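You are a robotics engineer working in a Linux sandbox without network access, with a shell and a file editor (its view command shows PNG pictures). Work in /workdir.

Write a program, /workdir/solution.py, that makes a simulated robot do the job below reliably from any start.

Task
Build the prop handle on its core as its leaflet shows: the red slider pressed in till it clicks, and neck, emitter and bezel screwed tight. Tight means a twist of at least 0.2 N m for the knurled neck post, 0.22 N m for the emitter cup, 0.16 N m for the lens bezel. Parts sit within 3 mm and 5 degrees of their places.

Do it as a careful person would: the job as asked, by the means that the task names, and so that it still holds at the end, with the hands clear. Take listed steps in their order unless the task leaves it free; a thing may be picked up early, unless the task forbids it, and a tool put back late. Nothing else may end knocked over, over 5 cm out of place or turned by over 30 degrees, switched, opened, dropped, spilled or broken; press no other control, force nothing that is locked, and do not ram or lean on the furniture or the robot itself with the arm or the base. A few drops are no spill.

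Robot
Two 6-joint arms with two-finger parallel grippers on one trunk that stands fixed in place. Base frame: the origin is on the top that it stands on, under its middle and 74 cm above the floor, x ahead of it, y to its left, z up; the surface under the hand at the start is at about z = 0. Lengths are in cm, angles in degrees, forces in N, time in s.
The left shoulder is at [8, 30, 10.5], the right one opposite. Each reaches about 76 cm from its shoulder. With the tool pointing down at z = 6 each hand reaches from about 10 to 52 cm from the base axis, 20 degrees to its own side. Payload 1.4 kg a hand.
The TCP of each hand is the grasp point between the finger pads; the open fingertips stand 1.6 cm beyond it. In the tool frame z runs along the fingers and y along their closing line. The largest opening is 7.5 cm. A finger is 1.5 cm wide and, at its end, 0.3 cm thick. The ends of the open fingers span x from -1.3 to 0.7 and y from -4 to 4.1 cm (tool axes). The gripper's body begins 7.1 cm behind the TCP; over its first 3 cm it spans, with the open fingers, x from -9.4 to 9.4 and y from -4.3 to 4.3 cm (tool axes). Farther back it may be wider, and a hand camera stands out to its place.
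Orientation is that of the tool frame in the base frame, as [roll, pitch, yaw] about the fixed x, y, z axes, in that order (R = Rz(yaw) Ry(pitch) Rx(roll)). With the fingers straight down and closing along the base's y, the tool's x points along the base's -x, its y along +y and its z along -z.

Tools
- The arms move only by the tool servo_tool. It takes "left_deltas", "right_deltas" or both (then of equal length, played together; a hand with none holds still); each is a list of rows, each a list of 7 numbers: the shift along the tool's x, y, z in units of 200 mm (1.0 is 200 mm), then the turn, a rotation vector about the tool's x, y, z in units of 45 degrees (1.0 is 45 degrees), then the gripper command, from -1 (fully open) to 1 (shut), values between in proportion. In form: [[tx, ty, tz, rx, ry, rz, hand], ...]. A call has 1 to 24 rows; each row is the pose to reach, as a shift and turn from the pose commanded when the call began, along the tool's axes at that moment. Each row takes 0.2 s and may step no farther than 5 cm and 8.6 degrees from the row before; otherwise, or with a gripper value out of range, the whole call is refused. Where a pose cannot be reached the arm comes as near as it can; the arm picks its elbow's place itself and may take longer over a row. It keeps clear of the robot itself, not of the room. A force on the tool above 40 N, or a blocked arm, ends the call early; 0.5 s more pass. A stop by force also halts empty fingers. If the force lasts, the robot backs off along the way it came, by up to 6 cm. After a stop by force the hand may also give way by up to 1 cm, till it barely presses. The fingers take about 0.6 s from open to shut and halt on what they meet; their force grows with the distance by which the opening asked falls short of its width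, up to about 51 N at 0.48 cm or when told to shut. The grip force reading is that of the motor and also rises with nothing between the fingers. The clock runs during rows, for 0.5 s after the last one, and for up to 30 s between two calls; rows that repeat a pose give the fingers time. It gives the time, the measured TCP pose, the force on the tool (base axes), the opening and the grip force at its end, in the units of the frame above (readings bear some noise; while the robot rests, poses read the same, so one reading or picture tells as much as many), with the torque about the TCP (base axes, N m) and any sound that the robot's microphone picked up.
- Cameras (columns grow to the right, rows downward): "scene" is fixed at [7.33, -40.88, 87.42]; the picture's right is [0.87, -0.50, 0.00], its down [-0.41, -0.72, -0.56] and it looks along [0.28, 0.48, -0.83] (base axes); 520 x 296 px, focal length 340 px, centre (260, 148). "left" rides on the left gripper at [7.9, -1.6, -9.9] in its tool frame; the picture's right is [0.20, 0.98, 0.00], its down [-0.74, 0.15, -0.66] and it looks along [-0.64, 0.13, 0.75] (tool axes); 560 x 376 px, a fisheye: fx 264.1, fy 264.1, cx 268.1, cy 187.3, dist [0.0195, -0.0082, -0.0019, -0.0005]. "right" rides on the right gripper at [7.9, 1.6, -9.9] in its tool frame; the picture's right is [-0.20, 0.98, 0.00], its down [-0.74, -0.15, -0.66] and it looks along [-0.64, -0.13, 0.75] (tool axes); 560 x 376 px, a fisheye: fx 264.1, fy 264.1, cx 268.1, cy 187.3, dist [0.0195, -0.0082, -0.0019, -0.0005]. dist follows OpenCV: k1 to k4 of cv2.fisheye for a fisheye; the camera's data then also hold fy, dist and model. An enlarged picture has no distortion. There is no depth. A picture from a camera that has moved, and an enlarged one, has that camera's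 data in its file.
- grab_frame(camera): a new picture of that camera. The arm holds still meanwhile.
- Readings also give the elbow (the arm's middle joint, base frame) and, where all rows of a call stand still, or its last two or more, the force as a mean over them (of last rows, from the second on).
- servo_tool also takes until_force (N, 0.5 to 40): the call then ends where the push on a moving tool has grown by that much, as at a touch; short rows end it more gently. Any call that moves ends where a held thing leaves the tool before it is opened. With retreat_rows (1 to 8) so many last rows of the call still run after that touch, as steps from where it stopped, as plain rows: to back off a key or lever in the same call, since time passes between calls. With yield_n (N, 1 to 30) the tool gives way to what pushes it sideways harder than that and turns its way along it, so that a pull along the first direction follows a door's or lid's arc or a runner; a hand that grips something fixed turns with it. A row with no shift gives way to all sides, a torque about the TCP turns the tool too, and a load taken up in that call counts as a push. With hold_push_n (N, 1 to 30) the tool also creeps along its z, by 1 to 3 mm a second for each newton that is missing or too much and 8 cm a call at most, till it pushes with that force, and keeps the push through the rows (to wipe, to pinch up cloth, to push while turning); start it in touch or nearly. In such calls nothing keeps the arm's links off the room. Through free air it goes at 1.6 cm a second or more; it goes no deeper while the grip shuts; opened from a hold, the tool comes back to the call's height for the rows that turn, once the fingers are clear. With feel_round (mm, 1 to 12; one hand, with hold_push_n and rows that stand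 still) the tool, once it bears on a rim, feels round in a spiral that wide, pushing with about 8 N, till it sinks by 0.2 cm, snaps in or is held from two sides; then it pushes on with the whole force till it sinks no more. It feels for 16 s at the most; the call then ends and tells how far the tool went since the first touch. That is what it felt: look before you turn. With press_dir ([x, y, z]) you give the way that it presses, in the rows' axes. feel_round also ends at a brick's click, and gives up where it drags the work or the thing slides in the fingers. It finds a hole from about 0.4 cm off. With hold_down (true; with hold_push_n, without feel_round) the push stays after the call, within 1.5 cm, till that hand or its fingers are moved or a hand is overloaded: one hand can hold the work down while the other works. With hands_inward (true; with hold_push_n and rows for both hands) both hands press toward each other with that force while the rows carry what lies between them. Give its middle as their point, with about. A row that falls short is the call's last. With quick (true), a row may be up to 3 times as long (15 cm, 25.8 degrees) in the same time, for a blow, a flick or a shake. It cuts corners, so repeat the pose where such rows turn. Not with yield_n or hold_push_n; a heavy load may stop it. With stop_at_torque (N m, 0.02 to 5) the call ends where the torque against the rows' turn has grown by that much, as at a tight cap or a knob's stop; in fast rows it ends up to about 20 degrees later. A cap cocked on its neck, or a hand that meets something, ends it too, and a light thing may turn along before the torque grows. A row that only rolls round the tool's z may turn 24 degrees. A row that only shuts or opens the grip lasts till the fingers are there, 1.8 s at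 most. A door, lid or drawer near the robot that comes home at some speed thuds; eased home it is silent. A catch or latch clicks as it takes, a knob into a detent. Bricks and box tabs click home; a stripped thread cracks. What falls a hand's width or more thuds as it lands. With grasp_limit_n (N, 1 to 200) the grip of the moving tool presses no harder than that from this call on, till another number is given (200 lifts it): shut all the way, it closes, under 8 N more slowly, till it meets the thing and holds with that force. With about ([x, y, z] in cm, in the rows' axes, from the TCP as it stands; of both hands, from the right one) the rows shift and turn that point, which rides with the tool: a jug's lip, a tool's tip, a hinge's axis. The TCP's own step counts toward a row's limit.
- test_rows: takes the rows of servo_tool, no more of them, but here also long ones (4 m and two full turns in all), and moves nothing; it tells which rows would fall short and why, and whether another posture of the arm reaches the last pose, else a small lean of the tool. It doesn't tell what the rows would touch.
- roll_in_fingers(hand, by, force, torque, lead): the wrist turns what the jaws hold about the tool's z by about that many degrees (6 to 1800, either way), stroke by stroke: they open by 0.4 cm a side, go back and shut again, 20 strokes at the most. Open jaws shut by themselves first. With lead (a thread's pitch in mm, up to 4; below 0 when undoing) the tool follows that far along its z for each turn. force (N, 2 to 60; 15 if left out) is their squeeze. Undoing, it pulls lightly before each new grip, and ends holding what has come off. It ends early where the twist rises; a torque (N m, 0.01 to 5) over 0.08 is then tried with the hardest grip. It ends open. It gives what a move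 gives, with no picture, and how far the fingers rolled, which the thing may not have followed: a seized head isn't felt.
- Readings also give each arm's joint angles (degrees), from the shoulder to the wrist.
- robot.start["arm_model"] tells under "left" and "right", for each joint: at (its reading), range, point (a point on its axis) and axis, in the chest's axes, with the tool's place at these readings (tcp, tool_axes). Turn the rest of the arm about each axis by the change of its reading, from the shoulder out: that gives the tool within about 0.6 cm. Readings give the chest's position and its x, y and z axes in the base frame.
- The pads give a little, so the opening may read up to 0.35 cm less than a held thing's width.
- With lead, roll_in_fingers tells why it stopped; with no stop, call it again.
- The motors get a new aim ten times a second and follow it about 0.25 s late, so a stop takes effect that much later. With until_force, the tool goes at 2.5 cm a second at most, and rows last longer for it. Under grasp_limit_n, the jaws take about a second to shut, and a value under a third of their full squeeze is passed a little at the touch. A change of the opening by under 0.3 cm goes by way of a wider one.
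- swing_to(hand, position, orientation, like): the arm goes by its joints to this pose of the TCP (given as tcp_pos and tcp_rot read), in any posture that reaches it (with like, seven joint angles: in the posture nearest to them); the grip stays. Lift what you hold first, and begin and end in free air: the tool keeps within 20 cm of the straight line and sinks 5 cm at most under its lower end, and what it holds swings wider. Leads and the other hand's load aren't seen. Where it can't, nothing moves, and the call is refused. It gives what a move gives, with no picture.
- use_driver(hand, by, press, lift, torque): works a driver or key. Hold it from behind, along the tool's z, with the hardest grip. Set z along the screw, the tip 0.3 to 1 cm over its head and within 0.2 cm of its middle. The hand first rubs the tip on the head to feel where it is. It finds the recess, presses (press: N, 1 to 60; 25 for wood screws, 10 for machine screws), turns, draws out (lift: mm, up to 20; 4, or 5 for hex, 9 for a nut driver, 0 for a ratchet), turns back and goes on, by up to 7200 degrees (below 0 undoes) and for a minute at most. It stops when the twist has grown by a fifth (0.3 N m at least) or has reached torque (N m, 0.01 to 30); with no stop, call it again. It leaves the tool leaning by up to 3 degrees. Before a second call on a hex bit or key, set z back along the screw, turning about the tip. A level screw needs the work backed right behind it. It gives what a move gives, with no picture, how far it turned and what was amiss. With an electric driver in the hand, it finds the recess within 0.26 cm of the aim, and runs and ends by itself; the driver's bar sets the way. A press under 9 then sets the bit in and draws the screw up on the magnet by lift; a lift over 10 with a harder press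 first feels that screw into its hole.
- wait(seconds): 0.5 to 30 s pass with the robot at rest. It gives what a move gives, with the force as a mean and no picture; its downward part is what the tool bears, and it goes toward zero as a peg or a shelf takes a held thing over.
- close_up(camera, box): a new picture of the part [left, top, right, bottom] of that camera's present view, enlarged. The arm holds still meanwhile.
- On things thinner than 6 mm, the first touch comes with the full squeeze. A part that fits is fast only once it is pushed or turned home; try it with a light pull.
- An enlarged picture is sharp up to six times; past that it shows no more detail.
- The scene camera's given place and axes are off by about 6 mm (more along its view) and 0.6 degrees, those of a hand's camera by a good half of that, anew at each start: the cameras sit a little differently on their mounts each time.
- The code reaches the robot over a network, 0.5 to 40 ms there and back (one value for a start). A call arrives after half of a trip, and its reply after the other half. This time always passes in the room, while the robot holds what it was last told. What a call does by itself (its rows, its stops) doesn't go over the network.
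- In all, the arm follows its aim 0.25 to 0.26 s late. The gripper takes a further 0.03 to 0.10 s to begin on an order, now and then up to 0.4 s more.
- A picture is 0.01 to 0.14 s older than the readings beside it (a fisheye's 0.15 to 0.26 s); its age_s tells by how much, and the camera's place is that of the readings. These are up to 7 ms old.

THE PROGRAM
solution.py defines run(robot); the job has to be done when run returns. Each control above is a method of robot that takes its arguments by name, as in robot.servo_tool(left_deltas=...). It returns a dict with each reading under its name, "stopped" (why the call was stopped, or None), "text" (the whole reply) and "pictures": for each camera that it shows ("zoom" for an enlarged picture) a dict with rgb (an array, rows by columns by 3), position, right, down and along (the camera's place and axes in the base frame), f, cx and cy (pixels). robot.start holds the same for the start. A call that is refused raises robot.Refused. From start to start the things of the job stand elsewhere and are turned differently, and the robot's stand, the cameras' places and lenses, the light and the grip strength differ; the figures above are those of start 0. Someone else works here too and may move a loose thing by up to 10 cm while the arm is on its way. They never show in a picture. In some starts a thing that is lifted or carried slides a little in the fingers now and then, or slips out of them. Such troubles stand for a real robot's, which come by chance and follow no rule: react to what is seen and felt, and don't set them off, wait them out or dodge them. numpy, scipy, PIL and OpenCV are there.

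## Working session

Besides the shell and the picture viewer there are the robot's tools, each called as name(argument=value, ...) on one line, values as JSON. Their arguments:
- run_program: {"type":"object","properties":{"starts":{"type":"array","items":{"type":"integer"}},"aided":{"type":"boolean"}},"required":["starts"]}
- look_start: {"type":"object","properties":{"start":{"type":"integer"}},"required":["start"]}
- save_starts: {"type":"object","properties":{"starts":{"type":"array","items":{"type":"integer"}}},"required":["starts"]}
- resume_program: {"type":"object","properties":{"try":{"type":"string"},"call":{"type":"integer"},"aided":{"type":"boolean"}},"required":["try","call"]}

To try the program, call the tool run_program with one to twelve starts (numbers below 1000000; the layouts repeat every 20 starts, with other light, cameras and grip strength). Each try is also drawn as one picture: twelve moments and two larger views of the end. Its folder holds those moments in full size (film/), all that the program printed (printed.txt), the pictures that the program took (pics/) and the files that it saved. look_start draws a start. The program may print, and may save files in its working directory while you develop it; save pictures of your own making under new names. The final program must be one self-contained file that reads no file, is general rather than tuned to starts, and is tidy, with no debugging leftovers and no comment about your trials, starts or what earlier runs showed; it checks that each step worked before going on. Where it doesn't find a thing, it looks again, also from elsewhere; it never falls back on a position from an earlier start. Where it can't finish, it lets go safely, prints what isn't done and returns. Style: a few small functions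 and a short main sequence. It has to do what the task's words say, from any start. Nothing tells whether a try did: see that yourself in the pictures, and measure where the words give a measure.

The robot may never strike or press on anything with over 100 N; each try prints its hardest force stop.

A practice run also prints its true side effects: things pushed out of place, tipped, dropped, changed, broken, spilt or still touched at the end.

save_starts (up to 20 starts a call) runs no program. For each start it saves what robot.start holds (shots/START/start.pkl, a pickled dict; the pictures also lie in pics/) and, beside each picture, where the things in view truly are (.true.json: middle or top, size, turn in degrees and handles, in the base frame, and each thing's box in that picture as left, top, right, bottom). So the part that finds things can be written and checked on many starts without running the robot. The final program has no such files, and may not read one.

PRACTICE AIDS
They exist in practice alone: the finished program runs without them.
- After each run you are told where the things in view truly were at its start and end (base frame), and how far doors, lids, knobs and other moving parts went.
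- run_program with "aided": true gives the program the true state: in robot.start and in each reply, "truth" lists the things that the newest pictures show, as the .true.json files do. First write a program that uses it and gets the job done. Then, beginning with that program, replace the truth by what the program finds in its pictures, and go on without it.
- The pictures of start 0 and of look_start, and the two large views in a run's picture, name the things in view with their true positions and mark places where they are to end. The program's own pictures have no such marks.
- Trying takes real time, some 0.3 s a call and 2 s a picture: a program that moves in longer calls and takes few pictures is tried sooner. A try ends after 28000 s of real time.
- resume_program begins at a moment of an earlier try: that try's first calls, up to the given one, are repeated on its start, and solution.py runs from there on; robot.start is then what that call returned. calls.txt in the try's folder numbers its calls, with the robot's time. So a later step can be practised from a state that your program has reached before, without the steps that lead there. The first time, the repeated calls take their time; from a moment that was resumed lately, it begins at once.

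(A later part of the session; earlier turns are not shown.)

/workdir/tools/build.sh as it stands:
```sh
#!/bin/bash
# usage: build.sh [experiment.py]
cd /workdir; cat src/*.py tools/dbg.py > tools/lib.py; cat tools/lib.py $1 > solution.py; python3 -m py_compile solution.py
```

```bash
cd /workdir && cat tools/mk.py tools/dbg.py exp/e10.py exp/e11.py; df -h /workdir | tail -1
```

```text
#!/usr/bin/env python3
# usage: [DRV=e11] mk.py [ck=RUN:part] [python config...]
import sys,glob,base64,zlib,subprocess,os
cfg=[]
for a in sys.argv[1:]:
    if a.startswith('ck='):
        r,p=a[3:].split(':'); f=sorted(glob.glob(f'/workdir/runs/{r}/ck/*{p}*'))[0]; print(f)
        cfg.append('CK=%r'%base64.b64encode(zlib.compress(open(f,'rb').read())).decode())
    else: cfg.append(a)
open('/tmp/drv.py','w').write(open('/workdir/exp/'+os.environ.get('DRV','e10')+'.py').read().replace('#CONFIG','\n'.join(cfg)))
subprocess.run(['/workdir/tools/build.sh','/tmp/drv.py'])

# ======== development hooks
import pickle, time, os
np.set_printoptions(precision=2,suppress=True,linewidth=200)
LOG=[]; NFIT=[0]; TAG=['']; NCALL=[0]
def draw(view,bodies,blockers=(),col=(255,0,255),im=None,scale=1):
    if im is None: im=cv2.resize(view.rgb,None,fx=scale,fy=scale,interpolation=cv2.INTER_CUBIC)
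    for u in outline(view,bodies,blockers,5/scale)[1]: cv2.circle(im,tuple(np.round(((u+.5)*scale-.5)*16).astype(int)),10,col,-1,shift=4)
    return im
def slim(v):
    w=copy.copy(v); w.rgb=cv2.imencode('.png',v.rgb)[1]; w.tones=w.gradients=None; return w.__dict__
def bslim(bs): return [(b.name,b.T.copy()) for b in bs if hasattr(b,'name')]
_init=Fit.__init__
def _fit(self,views,bodies,origin,C,blockers=(),*a,**k):
    t=time.process_time(); _init(self,views,bodies,origin,C,blockers,*a,**k)
    if OFFLINE: return
    os.makedirs('fits',exist_ok=True); n=NFIT[0]; NFIT[0]+=1
    ims=[draw(v,self.moved(self.x),blockers) for v in views]; h=max(i.shape[0] for i in ims)
    im=np.hstack([np.pad(i if i.shape[0]==296 else i[::-1,::-1],((0,h-i.shape[0]),(0,0),(0,0))) for i in ims])[...,::-1].copy()
    name=bodies[0].name if len(bodies)==1 else f'{len(bodies)} bodies'
    cv2.putText(im,f'{n} c{NCALL[0]} {TAG[0]} {name} s={self.score:.2f}',(3,14),0,.5,(0,255,255),1); cv2.imwrite(f'fits/{n:03d}.jpg',im)
    pickle.dump(dict(views=[slim(v) for v in views],bodies=bslim(bodies),origin=origin,C=C,blockers=bslim(blockers),x=self.x,score=self.score),open(f'fits/{n:03d}.pkl','wb'))
    TRACE(f'fit {n} {name} s={self.score:.2f} x={self.x[:3]} {np.degrees(self.x[3:])} cpu {time.process_time()-t:.1f}')
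Fit.__init__=_fit
OFFLINE=False
def TRACE(*a):
    with open('trace.txt','a') as f: print(f'[{NCALL[0]}]',*a,file=f)
def say(*a): print(*a); TRACE(*a)
class Spy:
    def __init__(s,robot): s.robot=robot; s.start=robot.start; s.Refused=robot.Refused; s.last=robot.start; s.truth={}
    def __getattr__(s,k):
        f=getattr(s.robot,k)
        def g(**kw):
            NCALL[0]+=1; r=f(**kw)
            if r.get('truth'): s.truth=r['truth']
            if 'time' in r and 'left_tcp_pos' in r:
                s.last=r; n='left' if 'left_deltas' in kw or kw.get('hand')=='left' else 'right'
                extra=[l for l in r['text'].split('\n') if not l.startswith(('left_','right_','time','chest')) and 'joints allow' not in l]
                TRACE(k,n[0],len(kw.get(n+'_deltas',())),{a:b for a,b in kw.items() if 'deltas' not in a} or '','t',r['time'],'p',r[n+'_tcp_pos'],'F',r[n+'_contact_force'],'M',r[n+'_moment'],'gap',r[n+'_finger_gap'],r[n+'_finger_force'],'|',r['stopped'] or '',' '.join(extra)[:400])
            return r
        return g
def save(): pickle.dump(LOG,open('log.pkl','wb'))
import base64,zlib
def truth(robot,name,near):
    ts=robot.truth; ts=ts['things'] if isinstance(ts,dict) and 'things' in ts else ts
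    ts=[t for t in ts if name.split()[0] in t['name'] and not (name=='lens' and 'bezel' in t['name'])]
    if ts: t=min(ts,key=lambda t:np.linalg.norm(np.array(t['centre'])-near)); return (t['centre'],t['yaw'],t['tilt'])
def wrap(cls,name,after=None,before=None):
    f=getattr(cls,name)
    def g(self,*a,**k):
        b=before(self,*a,**k) if before else None
        t=time.process_time(); r=f(self,*a,**k)
        if after: after(self,r,b,time.process_time()-t,*a,**k)
        return r
    setattr(cls,name,g)
def _meas(w,r,b,dt,arm,point,doubt):
    P=arm.T@arm.load.T; x=twist_between(b,P); tr=truth(w.robot,arm.load.name,point)
    TRACE('MEASURE',arm.load.name,'seen',r,'change',x[:3],np.degrees(x[3:]),'at',P[:3,3]-w.kit.stack[0].p,'tilt',round(angle(P[:3,2],UP),1),tr or '')
wrap(Workshop,'measure',_meas,lambda w,arm,*a:arm.T@arm.load.T)
wrap(Workshop,'plan',lambda w,r,b,dt,part,*a:TRACE('NOPLAN',part.name,part.p,round(dt,1)) if r is None else TRACE('CHOOSE',part.name,r[0].name,'heading',round(heading_of(part.T@r[1])),'lean',round(180-angle(r[1][:3,2],UP)),'cpu',round(dt,1)))
wrap(Workshop,'travel',lambda w,r,b,dt,arm,goal,**k:TRACE('TRAVEL',arm.name,goal[:3,3],round(heading_of(goal)),'cpu',round(dt,1)))
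wrap(Workshop,'lead_down',lambda w,r,b,dt,arm,seat,*a:TRACE('DOWN',arm.load.name,(arm.T@arm.load.T)[:3,3]-seat[:3,3],a))
wrap(Workshop,'check_seat',lambda w,r,b,dt,arm,**k:TRACE('SEAT',w.kit.stack[-1].name,round(heading_of(w.kit.stack[-1].T),1),truth(w.robot,w.kit.stack[-1].name,w.kit.stack[-1].p) or ''))
wrap(Workshop,'set_down',lambda w,r,b,dt,arm:TRACE('SETDOWN',arm.T[:3,3],'cpu',round(dt,1)))
wrap(Workshop,'pick',None,lambda w,arm,part,g:TRACE('PICK',part.name,arm.name,part.middle,'tilt',round(part.tilt),'heading',round(heading_of(part.T@g)),'slant',round(angle((part.T@g)[:3,2],-UP)),'lean',round(180-angle(g[:3,2],UP))))
def things(w,eye,point,keys,r=7):
    eye.look(point,r); ts=w.robot.truth; ts=ts['things'] if isinstance(ts,dict) and 'things' in ts else ts
    TRACE('TRUTH',[(t['name'],t['centre'],t['yaw'],t['tilt']) for t in ts if any(k in t['name'] for k in keys)])
_rec=recognise
def recognise(view,name,spot,kit,blockers,guess=None):
    global OFFLINE
    was,OFFLINE=OFFLINE,True; t=time.process_time(); p=_rec(view,name,spot,kit,blockers,guess); OFFLINE=was
    if not was:
        os.makedirs('rec',exist_ok=True); pickle.dump(dict(view=slim(view),name=name,spot=spot,K=kit.board.p[:2],parts=bslim([q for q in kit.parts if q is not guess]),guess=guess and guess.T,blockers=bslim(blockers),stack=bslim(kit.stack)),open(f'rec/{NCALL[0]:04d}.pkl','wb'))
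        cv2.imwrite(f'rec/{NCALL[0]:04d}.jpg',draw(view,[p] if p else [body('peg',spot-2*UP)],blockers)[::-1,::-1,::-1])
        TRACE('RECOGNISE',name,spot,p and (p.middle,round(angle(p.T[:3,2],UP))),'cpu',round(time.process_time()-t,1))
    return p
wrap(Arm,'servo',lambda a,r,b,dt,commands,**k:LOG.append(dict(n=NCALL[0],side=a.side,cmd=inverse(commands[-1],a.side),q=a.q,F=a.force,M=a.moment,stopped=r['stopped'],opt=k,T=a.T,gap=a.gap)))
def dump(w,extra=None):
    B=lambda bs:[(b.name,b.T,b.loose) for b in bs]
    d=dict(K=w.kit.board.p[:2],parts=B(w.kit.parts),stack=B(w.kit.stack),n=NCALL[0],extra=extra,worker=w.arms.index(w.worker),arms=[])
    for a in w.arms:
        e={k:v for k,v in a.__dict__.items() if k not in('robot','fisheye','model','load')}
        e['fish']={k:v for k,v in a.fisheye.__dict__.items() if k not in('rgb','tones','gradients')}; e['model']=a.model.__dict__; d['arms'].append(e)
    os.makedirs('ck',exist_ok=True); pickle.dump(d,open(f'ck/{NCALL[0]:04d}_{extra}.pkl','wb'))
def undump(robot,d):
    def B(l):
        out=[Body(n,SHAPES[n],T) for n,T,_ in l]
        for b,x in zip(out,l): b.loose=x[2]
        return out
    arms=[]
    for e in d['arms']:
        a=Arm.__new__(Arm); a.__dict__.update(e); a.robot=robot; a.fisheye=View.__new__(View); a.fisheye.__dict__.update(e['fish'])
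        a.model=Calibration.__new__(Calibration); a.model.__dict__.update(e['model']); a.load=None; a.barred=e.get('barred',[]); arms.append(a)
    global Arm_
    init=Arm.__init__; it=iter(arms); Arm.__init__=lambda s,*a:s.__dict__.update(next(it).__dict__); w=Workshop(robot); Arm.__init__=init
    w.kit=Kit(d['K']); w.kit.parts,w.kit.stack=B(d['parts']),B(d['stack']); NCALL[0]=d['n']; w.worker=w.arms[d['worker']]
    for a in w.arms: w.kit.bases[a.side].T[:2,3]=apply(a.model.stand(a.model.x),w.kit.bases[a.side].p)[:2]
    return w

import re
START=int((re.findall(r'start(\d+)',os.getcwd()) or [-1])[-1])
DROPS={}; TURNS={}; SLIPS={}
CK=None; UPTO=20
#CONFIG
_run=run
def print(*a,**k):
    import builtins; builtins.print(*a,**k)
    if not k: TRACE('SAY',*a)
say=print
def run(robot):
    robot=Spy(robot); TRACE('cwd',os.getcwd(),START); drops=list(DROPS.get(START,())); rnd=np.random.default_rng(abs(START))
    wrap(Workshop,'tighten',lambda w,r,b,dt,a,*k:TRACE('TIGHT',r,k[-1]))
    def before(w,name,z): TAG[0]=name; TRACE('MOUNT',name,robot.last['time'],'cpu',round(time.process_time()),'wall',round(time.time()-T0)); dump(w,name.split()[0])
    def after(w,r,b,dt,name,z):
        if robot.truth and name in SCREWED: things(w,w.other(w.worker),w.kit.stack[0].p+(z-6)*UP,('belt','housing',name),14)
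    T0=time.time(); wrap(Workshop,'mount',after,before)
    _travel=Workshop.travel
    def travel(w,arm,goal,**k):
        if arm.load and arm.load.name in drops:
            drops.remove(arm.load.name); way=route(arm,goal,w.around(arm),arm.load); arm.follow(way[:max(1,int(len(way)*rnd.uniform(.05,.55)))]); arm.grip(arm.gap+1); arm.grip(0)
            raise Trouble(f'test drop of the {arm.load.name} at {arm.T[:3,3]}')
        return _travel(w,arm,goal,**k)
    Workshop.travel=travel
    turns=dict(TURNS.get(START,{})); _leave=Workshop.leave; slips=list(SLIPS.get(START,())); _down=Workshop.lead_down
    def leave(w,arm,seat):
        if arm.load.name in turns:
            P=arm.T@arm.load.T; arm.follow([P@pose(R=rot(2,turns.pop(arm.load.name)))@inv(arm.load.T)],turn=3,rest=2); say('test turn')
        return _leave(w,arm,seat)
    def down(w,arm,seat,*a):
        _down(w,arm,seat,*a)
        if arm.load.name in slips: slips.remove(arm.load.name); raise Trouble('test trouble after leading down')
    Workshop.leave=leave; Workshop.lead_down=down
    global UPTO
    if isinstance(UPTO,dict): UPTO=UPTO[START]
    try:
        if CK:
            w=undump(robot,pickle.loads(zlib.decompress(base64.b64decode(CK))))
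            for step in LEAFLET[len(w.kit.stack)-1:UPTO]: w.mount(*step)
            for arm in w.arms: w.park(arm)
        elif UPTO<20:
            w=Workshop(robot); w.survey()
            for step in LEAFLET[:UPTO]: w.mount(*step)
        else: _run(robot)
    except Exception:
        import traceback; say(traceback.format_exc()[-600:])
    robot.grab_frame(camera='scene'); TRACE('END',robot.last['time'],'cpu',round(time.process_time()),'wall',round(time.time()-T0))

import re
START=int((re.findall(r'start(\d+)',os.getcwd()) or [-1])[-1])
NAMES={}; REPS=2
#CONFIG
def print(*a,**k):
    import builtins; builtins.print(*a,**k)
    if not k: TRACE('SAY',*a)
def run(robot):
    robot=Spy(robot); rnd=np.random.default_rng(abs(START)); T0=time.time()
    wrap(Workshop,'hand_over',lambda w,r,b,dt,*a:TRACE('HANDED'),lambda w,giver,G,taker,g:TRACE('HANDOVER',giver.name,G[:3,3],round(angle(G[:3,2],-UP)),'taker heading',round(heading_of(g)),'lean',round(180-angle(g[:3,2],UP))))
    _plan=Workshop.plan; Workshop.plan=lambda w,p:None if p.tilt>50 and w.mishaps<3 else _plan(w,p)
    try:
        w=Workshop(robot); w.survey()
        for name in NAMES[START]:
            v=Kit(w.kit.board.p[:2]); TAG[0]=name
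            for n,h in LEAFLET:
                seat=v.seat(n,h)
                if n==name: break
                v.stack.append(Body(n,SHAPES[n],seat[0]))
            w.seat,w.entry=seat
            for rep in range(REPS+1):
                w.lifted=w.caught=False; arm=None
                for a in w.arms: a.barred.clear()
                for w.mishaps in range(1 if rep else 0,7):
                    try:
                        if w.mishaps: w.empty_hand(); w.search(apply(w.worker.T,PAD*UP))
                        arm,seats=w.bring(name)
                        if rep and name in('housing','slider','neck'): w.align(arm,raised(seats[len(seats)//2],w.entry+1))
                        if rep:
                            w.other(arm).look(arm.held.middle,4); print('RESULT',name,rep,'ok after',w.mishaps,'pad',apply(inv(arm.load.T),PAD*UP),'true',truth(robot,name,arm.held.middle),'held',arm.held.middle,round(heading_of(arm.held.T)),round(time.time()-T0))
                        break
                    except Trouble as t: print('Mishap',t); arm=None
                if arm is None: print('RESULT',name,rep,'FAILED'); w.empty_hand(); break
                w.park(w.other(arm)); places=[p for p in w.kit.free_places() if 18<p[0]<46 and -35<p[1]<40 and p[1]*arm.side>-8]
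                for k in range(200):
                    p=places[rnd.integers(len(places))]; G=pose(p+(0,0,rnd.uniform(4,8)),leaning(bearing(arm,p)+rnd.uniform(-80,80),rnd.uniform(-45,-15)))
                    if arm.room(G)>8 and arm.clearance(G,4,w.around(arm),arm.load)>1: break
                w.travel(arm,G); arm.load=None; arm.grip(arm.gap+1.5); arm.follow([raised(G,5)])
                if rep==REPS: w.mishaps=0; w.search(G[:3,3])
    except Exception:
        import traceback; print(traceback.format_exc()[-900:])
    robot.grab_frame(camera='scene'); TRACE('END',robot.last['time'],'cpu',round(time.process_time()),'wall',round(time.time()-T0))
/dev/vda        252G  2.5G   79G   3% /
```

```bash
cd /workdir && cat src/*.py > solution.py && python3 -c "import solution" && wc solution.py
```

```text
 1727 11792 91308 solution.py
```

run_program(starts=[126,129])

```text
start 126: the program ran to its end; ended at 1706 s after 1003 calls; force stops 0; side effects: none; picture: runs/047_start126/film.png
truly, at the start (base frame, cm): belt ring middle [29.3, 9.1, 2.3], turned -90.0 degrees; ribbed collar middle [37.1, 25.0, 2.5], turned -90.0 degrees; leather grip ring middle [21.5, 17.5, 2.8], turned -90.0 degrees; brass spacer middle [29.3, 32.5, 2.3], turned -90.0 degrees; leather grip ring middle [37.1, 10.0, 2.8], turned -90.0 degrees; brass spacer middle [21.5, 25.0, 2.3], turned -90.0 degrees; leather grip ring middle [29.3, 17.5, 2.8], turned -90.0 degrees; brass spacer middle [21.5, 10.0, 2.3], turned -90.0 degrees; leather grip ring middle [37.1, 17.5, 2.8], turned -90.0 degrees; switch housing middle [28.6, 25.0, 4.1], turned -90.0 degrees; copper ring middle [21.5, -27.6, 2.4], turned -90.0 degrees; small cooling fin middle [21.5, -12.0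, 2.5], turned -90.0 degrees; medium cooling fin middle [37.1, -27.6, 2.5], turned -90.0 degrees; large cooling fin middle [29.3, -12.0, 2.5], turned -90.0 degrees; lamp module middle [11.5, -18.0, 1.2], turned 146.0 degrees; green lens middle [12.2, -0.7, 1.0], turned -77.0 degrees
truly, at the end (base frame, cm): belt ring middle [28.5, -1.8, 3.8], turned -90.0 degrees; ribbed collar middle [28.5, -0.9, 4.6], turned -122.0 degrees; leather grip ring middle [28.5, -1.0, 5.9], turned -56.0 degrees; brass spacer middle [28.5, -1.0, 6.9], turned -164.0 degrees; leather grip ring middle [28.5, -1.0, 8.0], turned -127.0 degrees; brass spacer middle [28.5, -1.0, 9.0], turned -57.0 degrees; leather grip ring middle [28.5, -1.0, 10.1], turned -129.0 degrees; brass spacer middle [28.5, -1.0, 11.1], turned -95.0 degrees; leather grip ring middle [28.5, -1.0, 12.2], turned -133.0 degrees; switch housing middle [27.8, -1.0, 15.1], turned -90.0 degrees; copper ring middle [28.5, -1.0, 17.5], turned -30.0 degrees; medium cooling fin middle [28.5, -1.0, 21.2], turned -64.0 degrees; large cooling fin middle [28.5, -1.0, 22.2], turned -101.0 degrees; lamp module middle [28.5, -1.0, 25.6], turned -160.0 degrees; green lens middle [28.5, -1.0, 27.2], turned -118.0 degrees; knurled neck post middle [28.5, -1.0, 20.8], turned -87.0 degrees
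Mishap: the belt ring does not sit on the stack as it should.
Mishap: the fingers have not got hold of the lamp.
Mishap: the fingers have not got hold of the lamp.
Mishap: no grasp fits the bezel as it lay.
The handle is built.

start 129: the program ran to its end; ended at 1684 s after 1025 calls; force stops 0; side effects: none; picture: runs/047_start129/film.png
truly, at the start (base frame, cm): belt ring middle [34.3, 9.1, 2.3], turned -90.0 degrees; ribbed collar middle [42.1, 25.0, 2.5], turned -90.0 degrees; leather grip ring middle [26.5, 17.5, 2.8], turned -90.0 degrees; brass spacer middle [34.3, 32.5, 2.3], turned -90.0 degrees; leather grip ring middle [42.1, 10.0, 2.8], turned -90.0 degrees; brass spacer middle [26.5, 25.0, 2.3], turned -90.0 degrees; leather grip ring middle [34.3, 17.5, 2.8], turned -90.0 degrees; brass spacer middle [26.5, 10.0, 2.3], turned -90.0 degrees; leather grip ring middle [42.1, 17.5, 2.8], turned -90.0 degrees; switch housing middle [33.6, 25.0, 4.1], turned -90.0 degrees; copper ring middle [26.5, -27.6, 2.4], turned -90.0 degrees; small cooling fin middle [26.5, -12.0, 2.5], turned -90.0 degrees; medium cooling fin middle [42.1, -27.6, 2.5], turned -90.0 degrees; large cooling fin middle [34.3, -12.0, 2.5], turned -90.0 degrees; lamp module middle [34.3, -46.6, 1.3], turned -10.0 degrees; green lens middle [24.6, -36.7, 2.2], turned 143.0 degrees
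truly, at the end (base frame, cm): belt ring middle [33.6, -1.9, 3.8], turned -89.0 degrees; ribbed collar middle [33.5, -0.9, 4.6], turned -120.0 degrees; leather grip ring middle [33.5, -0.9, 5.9], turned -84.0 degrees; brass spacer middle [33.5, -0.9, 6.9], turned -156.0 degrees; leather grip ring middle [33.5, -1.0, 8.0], turned -120.0 degrees; brass spacer middle [33.5, -1.0, 9.0], turned -84.0 degrees; leather grip ring middle [33.5, -1.0, 10.1], turned -118.0 degrees; brass spacer middle [33.5, -1.0, 11.1], turned -90.0 degrees; leather grip ring middle [33.5, -1.0, 12.2], turned -128.0 degrees; switch housing middle [32.8, -1.0, 15.1], turned -90.0 degrees; copper ring middle [33.5, -1.0, 17.5], turned -136.0 degrees; small cooling fin middle [33.5, -1.0, 20.2], turned -106.0 degrees; medium cooling fin middle [33.5, -1.0, 21.2], turned -70.0 degrees; large cooling fin middle [33.5, -1.0, 22.2], turned -71.0 degrees; green lens middle [33.5, -1.0, 27.2], turned -27.0 degrees; switch slider middle [31.1, -1.0, 17.0], turned -89.0 degrees
Mishap: the belt ring does not sit on the stack as it should.
Mishap: the brass spacer does not go on.
Mishap: the lens has slipped from the fingers.
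The handle is built.
```

View /workdir/runs/047_start126/film.png

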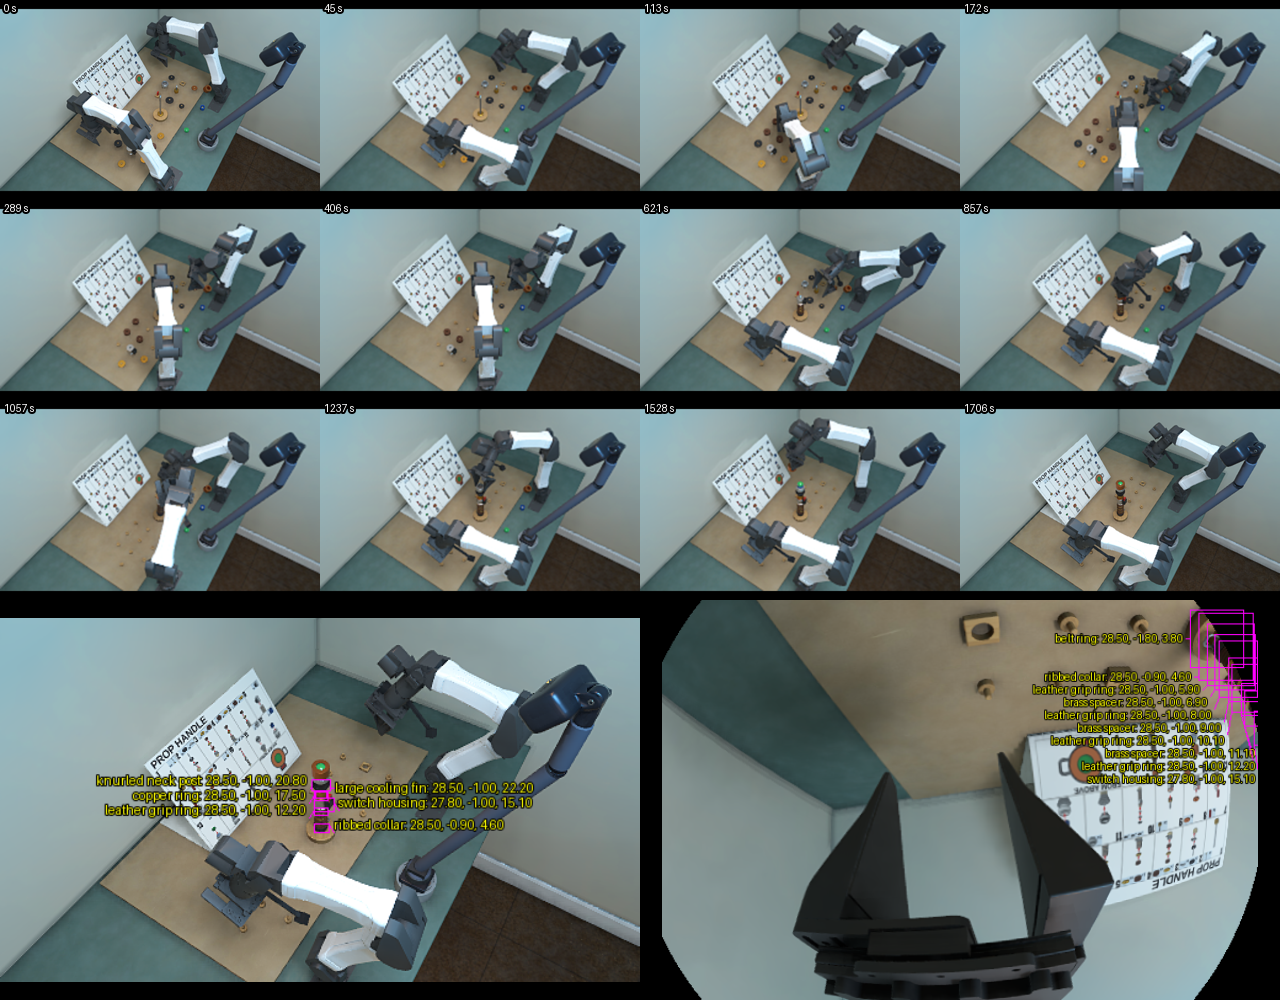

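View /workdir/runs/047_start129/film.png

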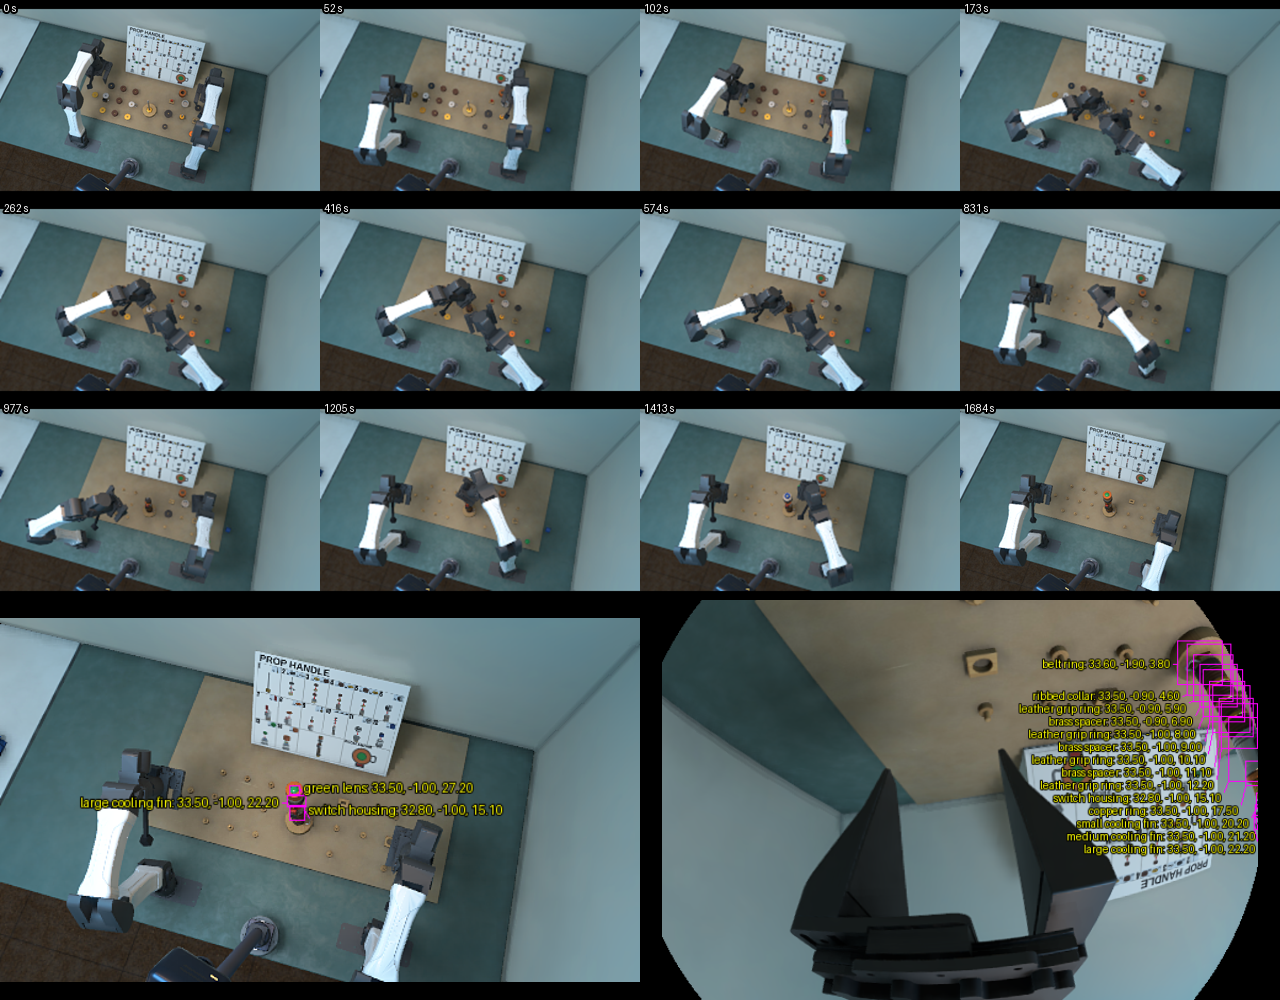

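```bash
cd /workdir; ls runs/047_start126 runs/047_start126/film; du -sh runs/047*; ls runs/047_start126/pics | wc -l; for s in 2 13 12; do echo == $s; grep -n "SAY\|NOPLAN\|RECOGNISE\|PICK\|SETDOWN\|HAND" runs/046_start$s/trace.txt | cut -c1-220; done
```

```text
runs/047_start126:
calls.txt
film
film.png
pics
printed.txt
solution.py

runs/047_start126/film:
00_0s.png
01_45s.png
02_113s.png
03_172s.png
04_289s.png
05_406s.png
06_621s.png
07_857s.png
08_1057s.png
09_1237s.png
10_1528s.png
11_1706s.png
62M	runs/047_start126
61M	runs/047_start129
364
== 2
62:[39] RECOGNISE lamp [13.12  1.28  0.1 ] (array([13.09,  0.42,  1.15]), 0) cpu 4.3
63:[40] RECOGNISE bezel [ 14.98 -20.1    0.1 ] (array([ 13.51, -20.22,   1.35]), 0) cpu 4.4
64:[41] RECOGNISE lens [19.79 -7.54  1.3 ] (array([19.42, -7.93,  2.24]), 0) cpu 3.9
66:[41] PICK slider right [ 37.92 -16.55   3.  ] tilt 0 heading 0 slant 40 lean 40
96:[64] RECOGNISE slider [ 19.5 -21.3   1.3] (array([ 19.72, -21.61,   3.  ]), 173) cpu 3.6
97:[64] PICK slider right [ 19.72 -21.61   3.  ] tilt 173 heading 19 slant 17 lean 160
101:[67] RECOGNISE slider [ 19.72 -21.61   3.  ] (array([ 18.68, -21.6 ,   1.54]), 90) cpu 4.0
102:[67] SAY Mishap the slider lies otherwise than it seemed
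103:[67] SAY Mishap no grasp fits the slider as it lay
110:[72] RECOGNISE slider [ 19.47 -21.43   1.3 ] None cpu 3.3
131:[87] RECOGNISE slider [ 18.73 -21.93   1.3 ] (array([ 18.67, -21.69,   1.54]), 90) cpu 4.3
132:[87] NOPLAN slider [ 16.98 -22.31   1.54] 0.0
133:[87] PICK slider right [ 18.67 -21.69   1.54] tilt 90 heading 20 slant 20 lean 70
141:[93] RECOGNISE slider [ 18.67 -21.69   1.54] (array([ 18.67, -21.58,   1.54]), 90) cpu 3.6
156:[106] SETDOWN [ 33.29 -42.56   7.11] cpu 0.9
157:[106] SAY Mishap no grasp fits the slider as it lay
161:[109] RECOGNISE slider [ 32.2  -42.03   1.3 ] (array([ 32.01, -41.95,   1.54]), 90) cpu 3.4
162:[109] NOPLAN slider [ 30.39 -41.17   1.54] 0.0
163:[109] PICK slider right [ 32.01 -41.95   1.54] tilt 90 heading -26 slant 20 lean 110
167:[112] RECOGNISE slider [ 32.01 -41.95   1.54] (array([ 32.03, -41.94,   1.54]), 90) cpu 3.6
174:[118] HANDOVER right [37.01 -0.15 10.27] 53 taker heading -90 lean 40
193:[134] HANDED
221:[153] SAY RESULT slider 1 ok after 4 pad [-0.   -0.57  2.92] true None held [26.95 -5.83 20.01] 8 334
277:[192] SAY Mishap the slider is not to be seen
287:[199] RECOGNISE slider [18.91 31.6   1.3 ] (array([19.48, 31.8 ,  1.9 ]), 90) cpu 4.3
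288:[199] PICK slider left [19.48 31.8   1.9 ] tilt 90 heading 67 slant 10 lean 100
293:[203] RECOGNISE slider [19.48 31.8   1.9 ] (array([19.52, 31.86,  1.9 ]), 90) cpu 3.6
300:[209] HANDOVER left [46.91 -6.57 12.17] 72 taker heading 90 lean 40
320:[226] HANDED
337:[237] SAY RESULT slider 2 ok after 2 pad [0.02 0.02 3.02] true None held [26.93 -5.84 19.98] 9 508
357:[251] RECOGNISE slider [ 19.26 -24.12   1.3 ] (array([ 19.13, -23.85,   1.9 ]), 90) cpu 3.7
358:[251] SAY Mishap no grasp fits the slider as it lay
362:[254] RECOGNISE slider [ 19.34 -24.19   1.3 ] (array([ 19.11, -23.85,   1.9 ]), 90) cpu 3.4
363:[254] SAY Mishap no grasp fits the slider as it lay
370:[259] RECOGNISE slider [ 18.75 -23.7    1.3 ] (array([ 19.13, -23.79,   1.9 ]), 90) cpu 3.2
371:[259] NOPLAN slider [ 17.34 -24.     1.9 ] 0.0
372:[259] SAY Mishap no grasp fits the slider as it lay
376:[262] RECOGNISE slider [ 19.2 -24.    1.3] None cpu 3.2
387:[270] RECOGNISE slider [ 19.8 -23.7   1.3] None cpu 3.1
401:[280] RECOGNISE slider [ 19.34 -24.56   1.3 ] (array([ 19.19, -24.38,   1.54]), 90) cpu 3.0
402:[280] NOPLAN slider [ 17.43 -24.73   1.54] 0.0
403:[280] SAY Mishap no grasp fits the slider as it lay
410:[285] RECOGNISE slider [ 19.49 -23.17   1.3 ] (array([ 19.12, -23.84,   1.9 ]), 90) cpu 3.1
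411:[285] NOPLAN slider [ 17.33 -24.03   1.9 ] 0.0
412:[285] SAY Mishap no grasp fits the slider as it lay
439:[303] RECOGNISE slider [ 19.77 -24.16   1.3 ] (array([ 19.09, -23.92,   1.9 ]), 90) cpu 3.2
440:[303] NOPLAN slider [ 17.3 -24.1   1.9] 0.0
441:[303] SAY Mishap no grasp fits the slider as it lay
442:[303] SAY RESULT slider 3 FAILED
444:[303] PICK cup right [ 37.92 -24.35   3.58] tilt 0 heading 18 slant 40 lean 40
473:[326] RECOGNISE cup [ 35.92 -26.33   1.3 ] (array([ 33.85, -25.87,   3.6 ]), 61) cpu 3.9
480:[331] RECOGNISE slider [ 18.9  -24.15   1.3 ] (array([ 19.08, -23.84,   1.9 ]), 90) cpu 3.4
481:[331] PICK cup right [ 33.85 -25.87   3.6 ] tilt 61 heading -67 slant 11 lean 60
485:[334] RECOGNISE cup [ 33.85 -25.87   3.6 ] (array([ 34.04, -25.83,   3.52]), 61) cpu 4.1
499:[345] SETDOWN [ 37.35 -44.79   8.01] cpu 0.7
500:[345] SAY Mishap no grasp fits the cup as it lay
505:[349] RECOGNISE cup [ 38.42 -46.62   1.3 ] (array([ 37.97, -45.05,   2.78]), 0) cpu 4.3
507:[349] PICK cup right [ 37.97 -45.05   2.78] tilt 0 heading -23 slant 40 lean 40
511:[352] RECOGNISE cup [ 37.97 -45.05   2.78] (array([ 37.97, -45.  ,   2.78]), 0) cpu 4.7
524:[363] SAY RESULT cup 1 ok after 2 pad [ 0.01 -0.    1.95] true None held [29.22 -5.62 27.68] 65 813
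535:[371] RECOGNISE cup [21.01  0.55  1.3 ] (array([19.88, -0.76,  3.41]), 61) cpu 4.4
536:[371] PICK cup left [19.88 -0.76  3.41] tilt 61 heading -47 slant 4 lean 60
544:[377] RECOGNISE cup [19.88 -0.76  3.41] (array([19.83, -0.61,  3.51]), 60) cpu 4.7
559:[389] SETDOWN [41.06 30.66  8.05] cpu 2.0
560:[389] SAY Mishap no grasp fits the cup as it lay
565:[393] RECOGNISE cup [42.6  29.44  1.3 ] (array([41.  , 30.41,  2.78]), 0) cpu 4.2
567:[393] PICK cup left [41.   30.41  2.78] tilt 0 heading -6 slant 40 lean 40
571:[396] RECOGNISE cup [41.   30.41  2.78] (array([41.02, 30.54,  2.78]), 0) cpu 4.4
584:[407] SAY RESULT cup 2 ok after 2 pad [-0.05  0.02  1.94] true None held [29.11 -5.12 27.95] 141 947
596:[416] RECOGNISE cup [20.34 34.23  1.3 ] (array([19.46, 33.6 ,  3.64]), 60) cpu 4.3
597:[416] PICK cup left [19.46 33.6   3.64] tilt 60 heading -21 slant 6 lean 55
601:[419] RECOGNISE cup [19.46 33.6   3.64] (array([19.31, 33.7 ,  3.49]), 62) cpu 4.4
615:[430] SETDOWN [40.48 32.88  7.98] cpu 0.7
616:[430] SAY Mishap no grasp fits the cup as it lay
621:[434] RECOGNISE cup [42.42 32.03  1.3 ] (array([40.88, 32.87,  2.78]), 0) cpu 4.3
623:[434] PICK cup left [40.88 32.87  2.78] tilt 0 heading 6 slant 40 lean 40
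627:[437] RECOGNISE cup [40.88 32.87  2.78] (array([40.87, 32.9 ,  2.78]), 0) cpu 4.5
641:[449] SAY RESULT cup 3 ok after 2 pad [-0.04 -0.01  1.88] true None held [29.32 -5.35 27.93] -65 1068
656:[460] RECOGNISE cup [24.96 26.6   1.3 ] (array([23.35, 25.11,  3.6 ]), 63) cpu 3.7
== 13
64:[41] RECOGNISE lamp [49.48 -6.34  1.3 ] (array([47.49, -6.99,  2.35]), 0) cpu 4.1
65:[42] RECOGNISE lens [17.94 10.83  0.1 ] (array([17.68,  9.79,  1.04]), 0) cpu 4.7
73:[48] RECOGNISE bezel [ 45.01 -20.33   1.3 ] (array([ 43.4 , -19.65,   2.55]), 0) cpu 3.9
77:[49] PICK neck right [34.29 -4.76  4.9 ] tilt 0 heading 54 slant 45 lean 45
103:[69] RECOGNISE neck [ 39.01 -31.76   0.1 ] (array([ 38.95, -29.64,   1.59]), 85) cpu 3.8
104:[69] PICK neck right [ 38.95 -29.64   1.59] tilt 85 heading 69 slant 21 lean 65
108:[72] RECOGNISE neck [ 38.95 -29.64   1.59] (array([ 38.9 , -29.64,   1.63]), 85) cpu 4.3
124:[85] SETDOWN [13.91  2.43  6.87] cpu 1.0
125:[85] SAY Mishap no grasp fits the neck as it lay
133:[91] RECOGNISE neck [13.68  1.9   0.1 ] (array([13.76,  2.33,  2.9 ]), 0) cpu 4.1
135:[91] PICK neck left [13.76  2.33  2.9 ] tilt 0 heading -69 slant 40 lean 40
139:[94] RECOGNISE neck [13.76  2.33  2.9 ] (array([13.76,  2.45,  2.9 ]), 0) cpu 4.3
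168:[115] SAY RESULT neck 1 ok after 2 pad [-0.12 -0.08  1.64] true None held [33.45 14.12 22.92] 98 254
179:[123] RECOGNISE neck [26.09  9.22  1.3 ] (array([26.82,  8.49,  2.13]), 102) cpu 3.8
180:[123] PICK neck left [26.82  8.49  2.13] tilt 102 heading -49 slant 29 lean 130
184:[126] RECOGNISE neck [26.82  8.49  2.13] (array([26.67,  8.63,  2.2 ]), 103) cpu 4.3
194:[135] HANDOVER left [ 39.12 -10.54  18.24] 81 taker heading -90 lean 45
196:[136] SAY Mishap the left arm was stopped on its way: stopped in row 13 (left hand): the held thing left the tool; the commanded pose is now the measured one
204:[143] RECOGNISE neck [42.   -2.31  1.3 ] (array([39.8 , -2.2 ,  2.43]), 102) cpu 3.5
205:[143] SAY Mishap no grasp fits the neck as it lay
209:[146] RECOGNISE neck [41.86 -2.36  1.3 ] (array([39.83, -2.24,  2.34]), 104) cpu 3.8
210:[146] NOPLAN neck [42.33 -0.94  3.04] 0.1
211:[146] SAY Mishap no grasp fits the neck as it lay
218:[151] RECOGNISE neck [42.32 -2.41  1.3 ] (array([39.78, -2.2 ,  2.35]), 103) cpu 3.7
219:[151] NOPLAN neck [42.32 -0.95  2.99] 0.1
220:[151] SAY Mishap no grasp fits the neck as it lay
224:[154] RECOGNISE neck [42.49 -2.37  1.3 ] (array([39.86, -2.22,  2.36]), 103) cpu 4.0
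225:[154] NOPLAN neck [42.39 -0.97  3.  ] 0.1
226:[154] SAY Mishap no grasp fits the neck as it lay
230:[157] RECOGNISE neck [41.85 -1.95  1.3 ] (array([39.78, -2.25,  2.44]), 108) cpu 4.2
231:[157] NOPLAN neck [42.08 -0.71  3.31] 0.1
232:[157] SAY Mishap no grasp fits the neck as it lay
233:[157] SAY RESULT neck 2 FAILED
235:[157] PICK lamp left [47.49 -6.99  2.35] tilt 0 heading -40 slant 40 lean 40
240:[161] RECOGNISE lamp [47.49 -6.99  2.35] (array([47.29, -6.99,  2.35]), 0) cpu 4.0
263:[179] RECOGNISE lamp [26.73 18.02  1.3 ] None cpu 3.4
264:[180] RECOGNISE neck [42.68 -2.13  1.3 ] (array([39.78, -2.35,  2.33]), 104) cpu 3.8
268:[183] RECOGNISE lamp [26.92 19.    1.3 ] None cpu 3.4
272:[186] RECOGNISE lamp [26.08 17.69  1.3 ] (array([26.08, 18.54,  2.37]), 89) cpu 3.4
273:[186] PICK lamp left [26.08 18.54  2.37] tilt 89 heading 75 slant 17 lean 105
278:[190] RECOGNISE lamp [26.08 18.54  2.37] (array([25.97, 18.7 ,  2.48]), 90) cpu 3.7
285:[196] HANDOVER left [19.6   5.59 14.66] 56 taker heading 90 lean 55
306:[214] HANDED
316:[221] SAY RESULT lamp 1 ok after 1 pad [-0.   -0.02  1.96] true ([33.3, 13.7, 29.1], 29.0, 0) held [33.42 13.92 29.19] -32 553
327:[229] RECOGNISE lamp [ 30.59 -23.71   1.3 ] (array([ 29.66, -23.73,   2.36]), 90) cpu 3.0
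328:[229] PICK lamp right [ 29.66 -23.73   2.36] tilt 90 heading 32 slant 27 lean 65
332:[232] RECOGNISE lamp [ 29.66 -23.73   2.36] (array([ 29.45, -23.76,   2.53]), 88) cpu 3.4
347:[244] SETDOWN [13.92  2.55  6.9 ] cpu 0.8
348:[244] SAY Mishap no grasp fits the lamp as it lay
356:[250] RECOGNISE lamp [13.31  1.88  0.1 ] (array([13.66,  2.71,  1.15]), 0) cpu 3.2
358:[250] PICK lamp left [13.66  2.71  1.15] tilt 0 heading -57 slant 40 lean 40
363:[254] RECOGNISE lamp [13.66  2.71  1.15] (array([13.75,  2.89,  1.15]), 0) cpu 3.5
376:[265] SAY RESULT lamp 2 ok after 2 pad [-0.06  0.08  2.  ] true ([33.5, 14.0, 29.6], 72.0, 0) held [33.58 13.99 29.51] 24 664
387:[273] RECOGNISE lamp [26.57 14.32  1.3 ] None cpu 2.7
391:[276] RECOGNISE lamp [26.73 15.3   1.3 ] None cpu 2.9
396:[280] RECOGNISE lamp [25.49 14.14  1.3 ] (array([25.86, 14.99,  2.4 ]), 89) cpu 2.9
397:[280] PICK lamp left [25.86 14.99  2.4 ] tilt 89 heading -94 slant 24 lean 65
401:[283] RECOGNISE lamp [25.86 14.99  2.4 ] (array([25.76, 15.1 ,  2.4 ]), 90) cpu 3.2
416:[295] SETDOWN [16.85 -2.75  7.02] cpu 0.7
417:[295] SAY Mishap no grasp fits the lamp as it lay
422:[299] RECOGNISE lamp [16.7  -4.11  0.1 ] (array([16.89, -3.31,  1.15]), 0) cpu 3.2
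424:[299] PICK lamp left [16.89 -3.31  1.15] tilt 0 heading -53 slant 40 lean 40
429:[303] RECOGNISE lamp [16.89 -3.31  1.15] (array([16.96, -3.21,  1.15]), 0) cpu 3.4
442:[314] SAY RESULT lamp 3 ok after 2 pad [-0.02  0.03  1.95] true ([33.4, 13.8, 29.8], 44.0, 0) held [33.54 13.83 29.58] 24 791
454:[323] RECOGNISE lamp [24.72 15.85  1.3 ] None cpu 3.2
458:[326] RECOGNISE lamp [24.84 16.78  1.3 ] None cpu 3.2
463:[330] RECOGNISE lamp [23.72 15.48  1.3 ] (array([24.08, 16.21,  2.43]), 85) cpu 3.2
== 12
62:[39] RECOGNISE lamp [24.46 15.92  1.3 ] (array([23.88, 14.22,  2.35]), 0) cpu 4.5
63:[40] RECOGNISE lens [22.46  0.83  1.24] (array([21.87,  0.03,  2.24]), 0) cpu 4.2
70:[45] RECOGNISE bezel [ 45.91 -24.47   1.3 ] (array([ 44.34, -24.37,   2.55]), 0) cpu 4.4
72:[45] PICK housing left [34.75 35.57  4.1 ] tilt 0 heading -18 slant 40 lean 40
100:[67] RECOGNISE housing [32.01 33.53  1.3 ] (array([30.97, 34.06,  2.94]), 90) cpu 12.7
101:[67] SAY Mishap no grasp fits the housing as it lay
105:[70] RECOGNISE housing [32.57 32.51  1.3 ] (array([31.07, 34.08,  2.89]), 90) cpu 12.2
106:[70] SAY Mishap no grasp fits the housing as it lay
110:[73] RECOGNISE housing [32.89 33.77  1.3 ] (array([31.02, 34.09,  2.9 ]), 90) cpu 12.4
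111:[73] NOPLAN housing [30.36 36.08  2.89] 0.1
112:[73] SAY Mishap no grasp fits the housing as it lay
119:[78] RECOGNISE housing [31.39 34.65  1.3 ] (array([30.91, 34.08,  2.91]), 90) cpu 12.5
120:[78] NOPLAN housing [30.23 36.07  2.92] 0.1
121:[78] SAY Mishap no grasp fits the housing as it lay
125:[81] RECOGNISE housing [32.42 34.45  1.3 ] None cpu 11.8
129:[84] RECOGNISE housing [31.35 34.78  1.3 ] (array([30.93, 34.1 ,  2.95]), 90) cpu 13.0
130:[84] NOPLAN housing [30.25 36.09  2.96] 0.1
131:[84] SAY Mishap no grasp fits the housing as it lay
135:[87] RECOGNISE housing [34.1  33.26  1.3 ] (array([31.02, 34.08,  2.99]), 90) cpu 11.2
136:[87] NOPLAN housing [30.36 36.07  2.99] 0.1
137:[87] SAY Mishap no grasp fits the housing as it lay
138:[87] SAY RESULT housing 1 FAILED
140:[87] PICK lens left [21.87  0.03  2.24] tilt 0 heading -54 slant 40 lean 40
145:[91] RECOGNISE lens [21.87  0.03  2.24] (array([22.01, -0.09,  2.24]), 0) cpu 4.2
168:[109] RECOGNISE housing [31.7  36.29  1.3 ] (array([30.46, 36.11,  2.89]), 90) cpu 14.0
216:[141] SAY Mishap the lens is not to be seen
241:[158] RECOGNISE lens [52.92 30.58  1.3 ] None cpu 3.5
262:[172] SAY Mishap the lens is not to be seen
276:[182] RECOGNISE lens [52.97 30.87  1.3 ] (array([52.63, 30.43,  2.69]), 89) cpu 3.9
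277:[182] NOPLAN lens [52.75 31.46  2.67] 0.1
278:[182] PICK lens left [52.63 30.43  2.69] tilt 89 heading 71 slant 27 lean 75
282:[185] RECOGNISE lens [52.63 30.43  2.69] (array([52.7 , 30.5 ,  2.52]), 90) cpu 4.0
298:[199] SETDOWN [37.37 24.12  7.41] cpu 0.5
299:[199] SAY Mishap no grasp fits the lens as it lay
303:[202] RECOGNISE lens [38.8  24.07  1.3 ] (array([37.76, 24.04,  2.6 ]), 90) cpu 3.4
304:[202] NOPLAN lens [38.8  24.06  2.6 ] 0.1
305:[202] PICK lens left [37.76 24.04  2.6 ] tilt 90 heading 1 slant 5 lean 95
309:[205] RECOGNISE lens [37.76 24.04  2.6 ] (array([37.7 , 24.1 ,  2.58]), 90) cpu 3.8
326:[219] SETDOWN [16.93 -2.55  6.15] cpu 1.8
327:[219] SAY Mishap no grasp fits the lens as it lay
333:[223] RECOGNISE lens [17.65 -3.76  0.1 ] (array([17.18, -2.93,  1.47]), 91) cpu 3.4
338:[225] PICK lens right [17.18 -2.93  1.47] tilt 91 heading 107 slant 34 lean 60
346:[231] RECOGNISE lens [17.18 -2.93  1.47] (array([17.03, -2.99,  1.53]), 90) cpu 3.7
358:[241] SAY RESULT lens 1 ok after 5 pad [ 0.07 -0.01  1.35] true ([33.2, 9.2, 30.3], 41.0, 0) held [33.61  9.78 30.27] 64 663
370:[250] RECOGNISE lens [ 26.49 -23.93   1.3 ] (array([ 25.54, -23.97,   2.7 ]), 88) cpu 3.1
371:[250] PICK lens right [ 25.54 -23.97   2.7 ] tilt 88 heading -33 slant 27 lean 65
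375:[253] RECOGNISE lens [ 25.54 -23.97   2.7 ] (array([ 25.59, -24.1 ,   2.36]), 86) cpu 3.4
390:[265] SETDOWN [16.49  2.28  6.09] cpu 1.3
391:[265] SAY Mishap no grasp fits the lens as it lay
399:[271] RECOGNISE lens [16.53  0.86  0.1 ] (array([16.72,  1.5 ,  1.04]), 0) cpu 3.2
401:[271] PICK lens left [16.72  1.5   1.04] tilt 0 heading -56 slant 40 lean 40
406:[275] RECOGNISE lens [16.72  1.5   1.04] (array([16.73,  1.57,  1.04]), 0) cpu 3.5
419:[286] SAY RESULT lens 2 ok after 2 pad [-0.    0.    1.26] true ([33.6, 9.1, 30.4], 109.0, 0) held [33.98  9.7  30.37] 18 774
430:[294] RECOGNISE lens [40.54 12.78  1.3 ] (array([40.01, 13.15,  2.24]), 0) cpu 3.7
432:[294] PICK lens left [40.01 13.15  2.24] tilt 0 heading -25 slant 40 lean 40
433:[294] SAY Mishap the left arm finds no free way
435:[294] PICK lens left [40.01 13.15  2.24] tilt 0 heading -61 slant 50 lean 50
440:[298] RECOGNISE lens [40.01 13.15  2.24] (array([39.86, 13.25,  2.24]), 0) cpu 3.8
453:[309] SAY RESULT lens 3 ok after 2 pad [0.03 0.04 1.31] true ([33.6, 8.9, 30.4], -138.0, 1) held [33.91  9.6  30.35] 90 847
465:[318] RECOGNISE lens [29.42 13.55  1.3 ] (array([28.46, 14.11,  2.82]), 56) cpu 3.5
```

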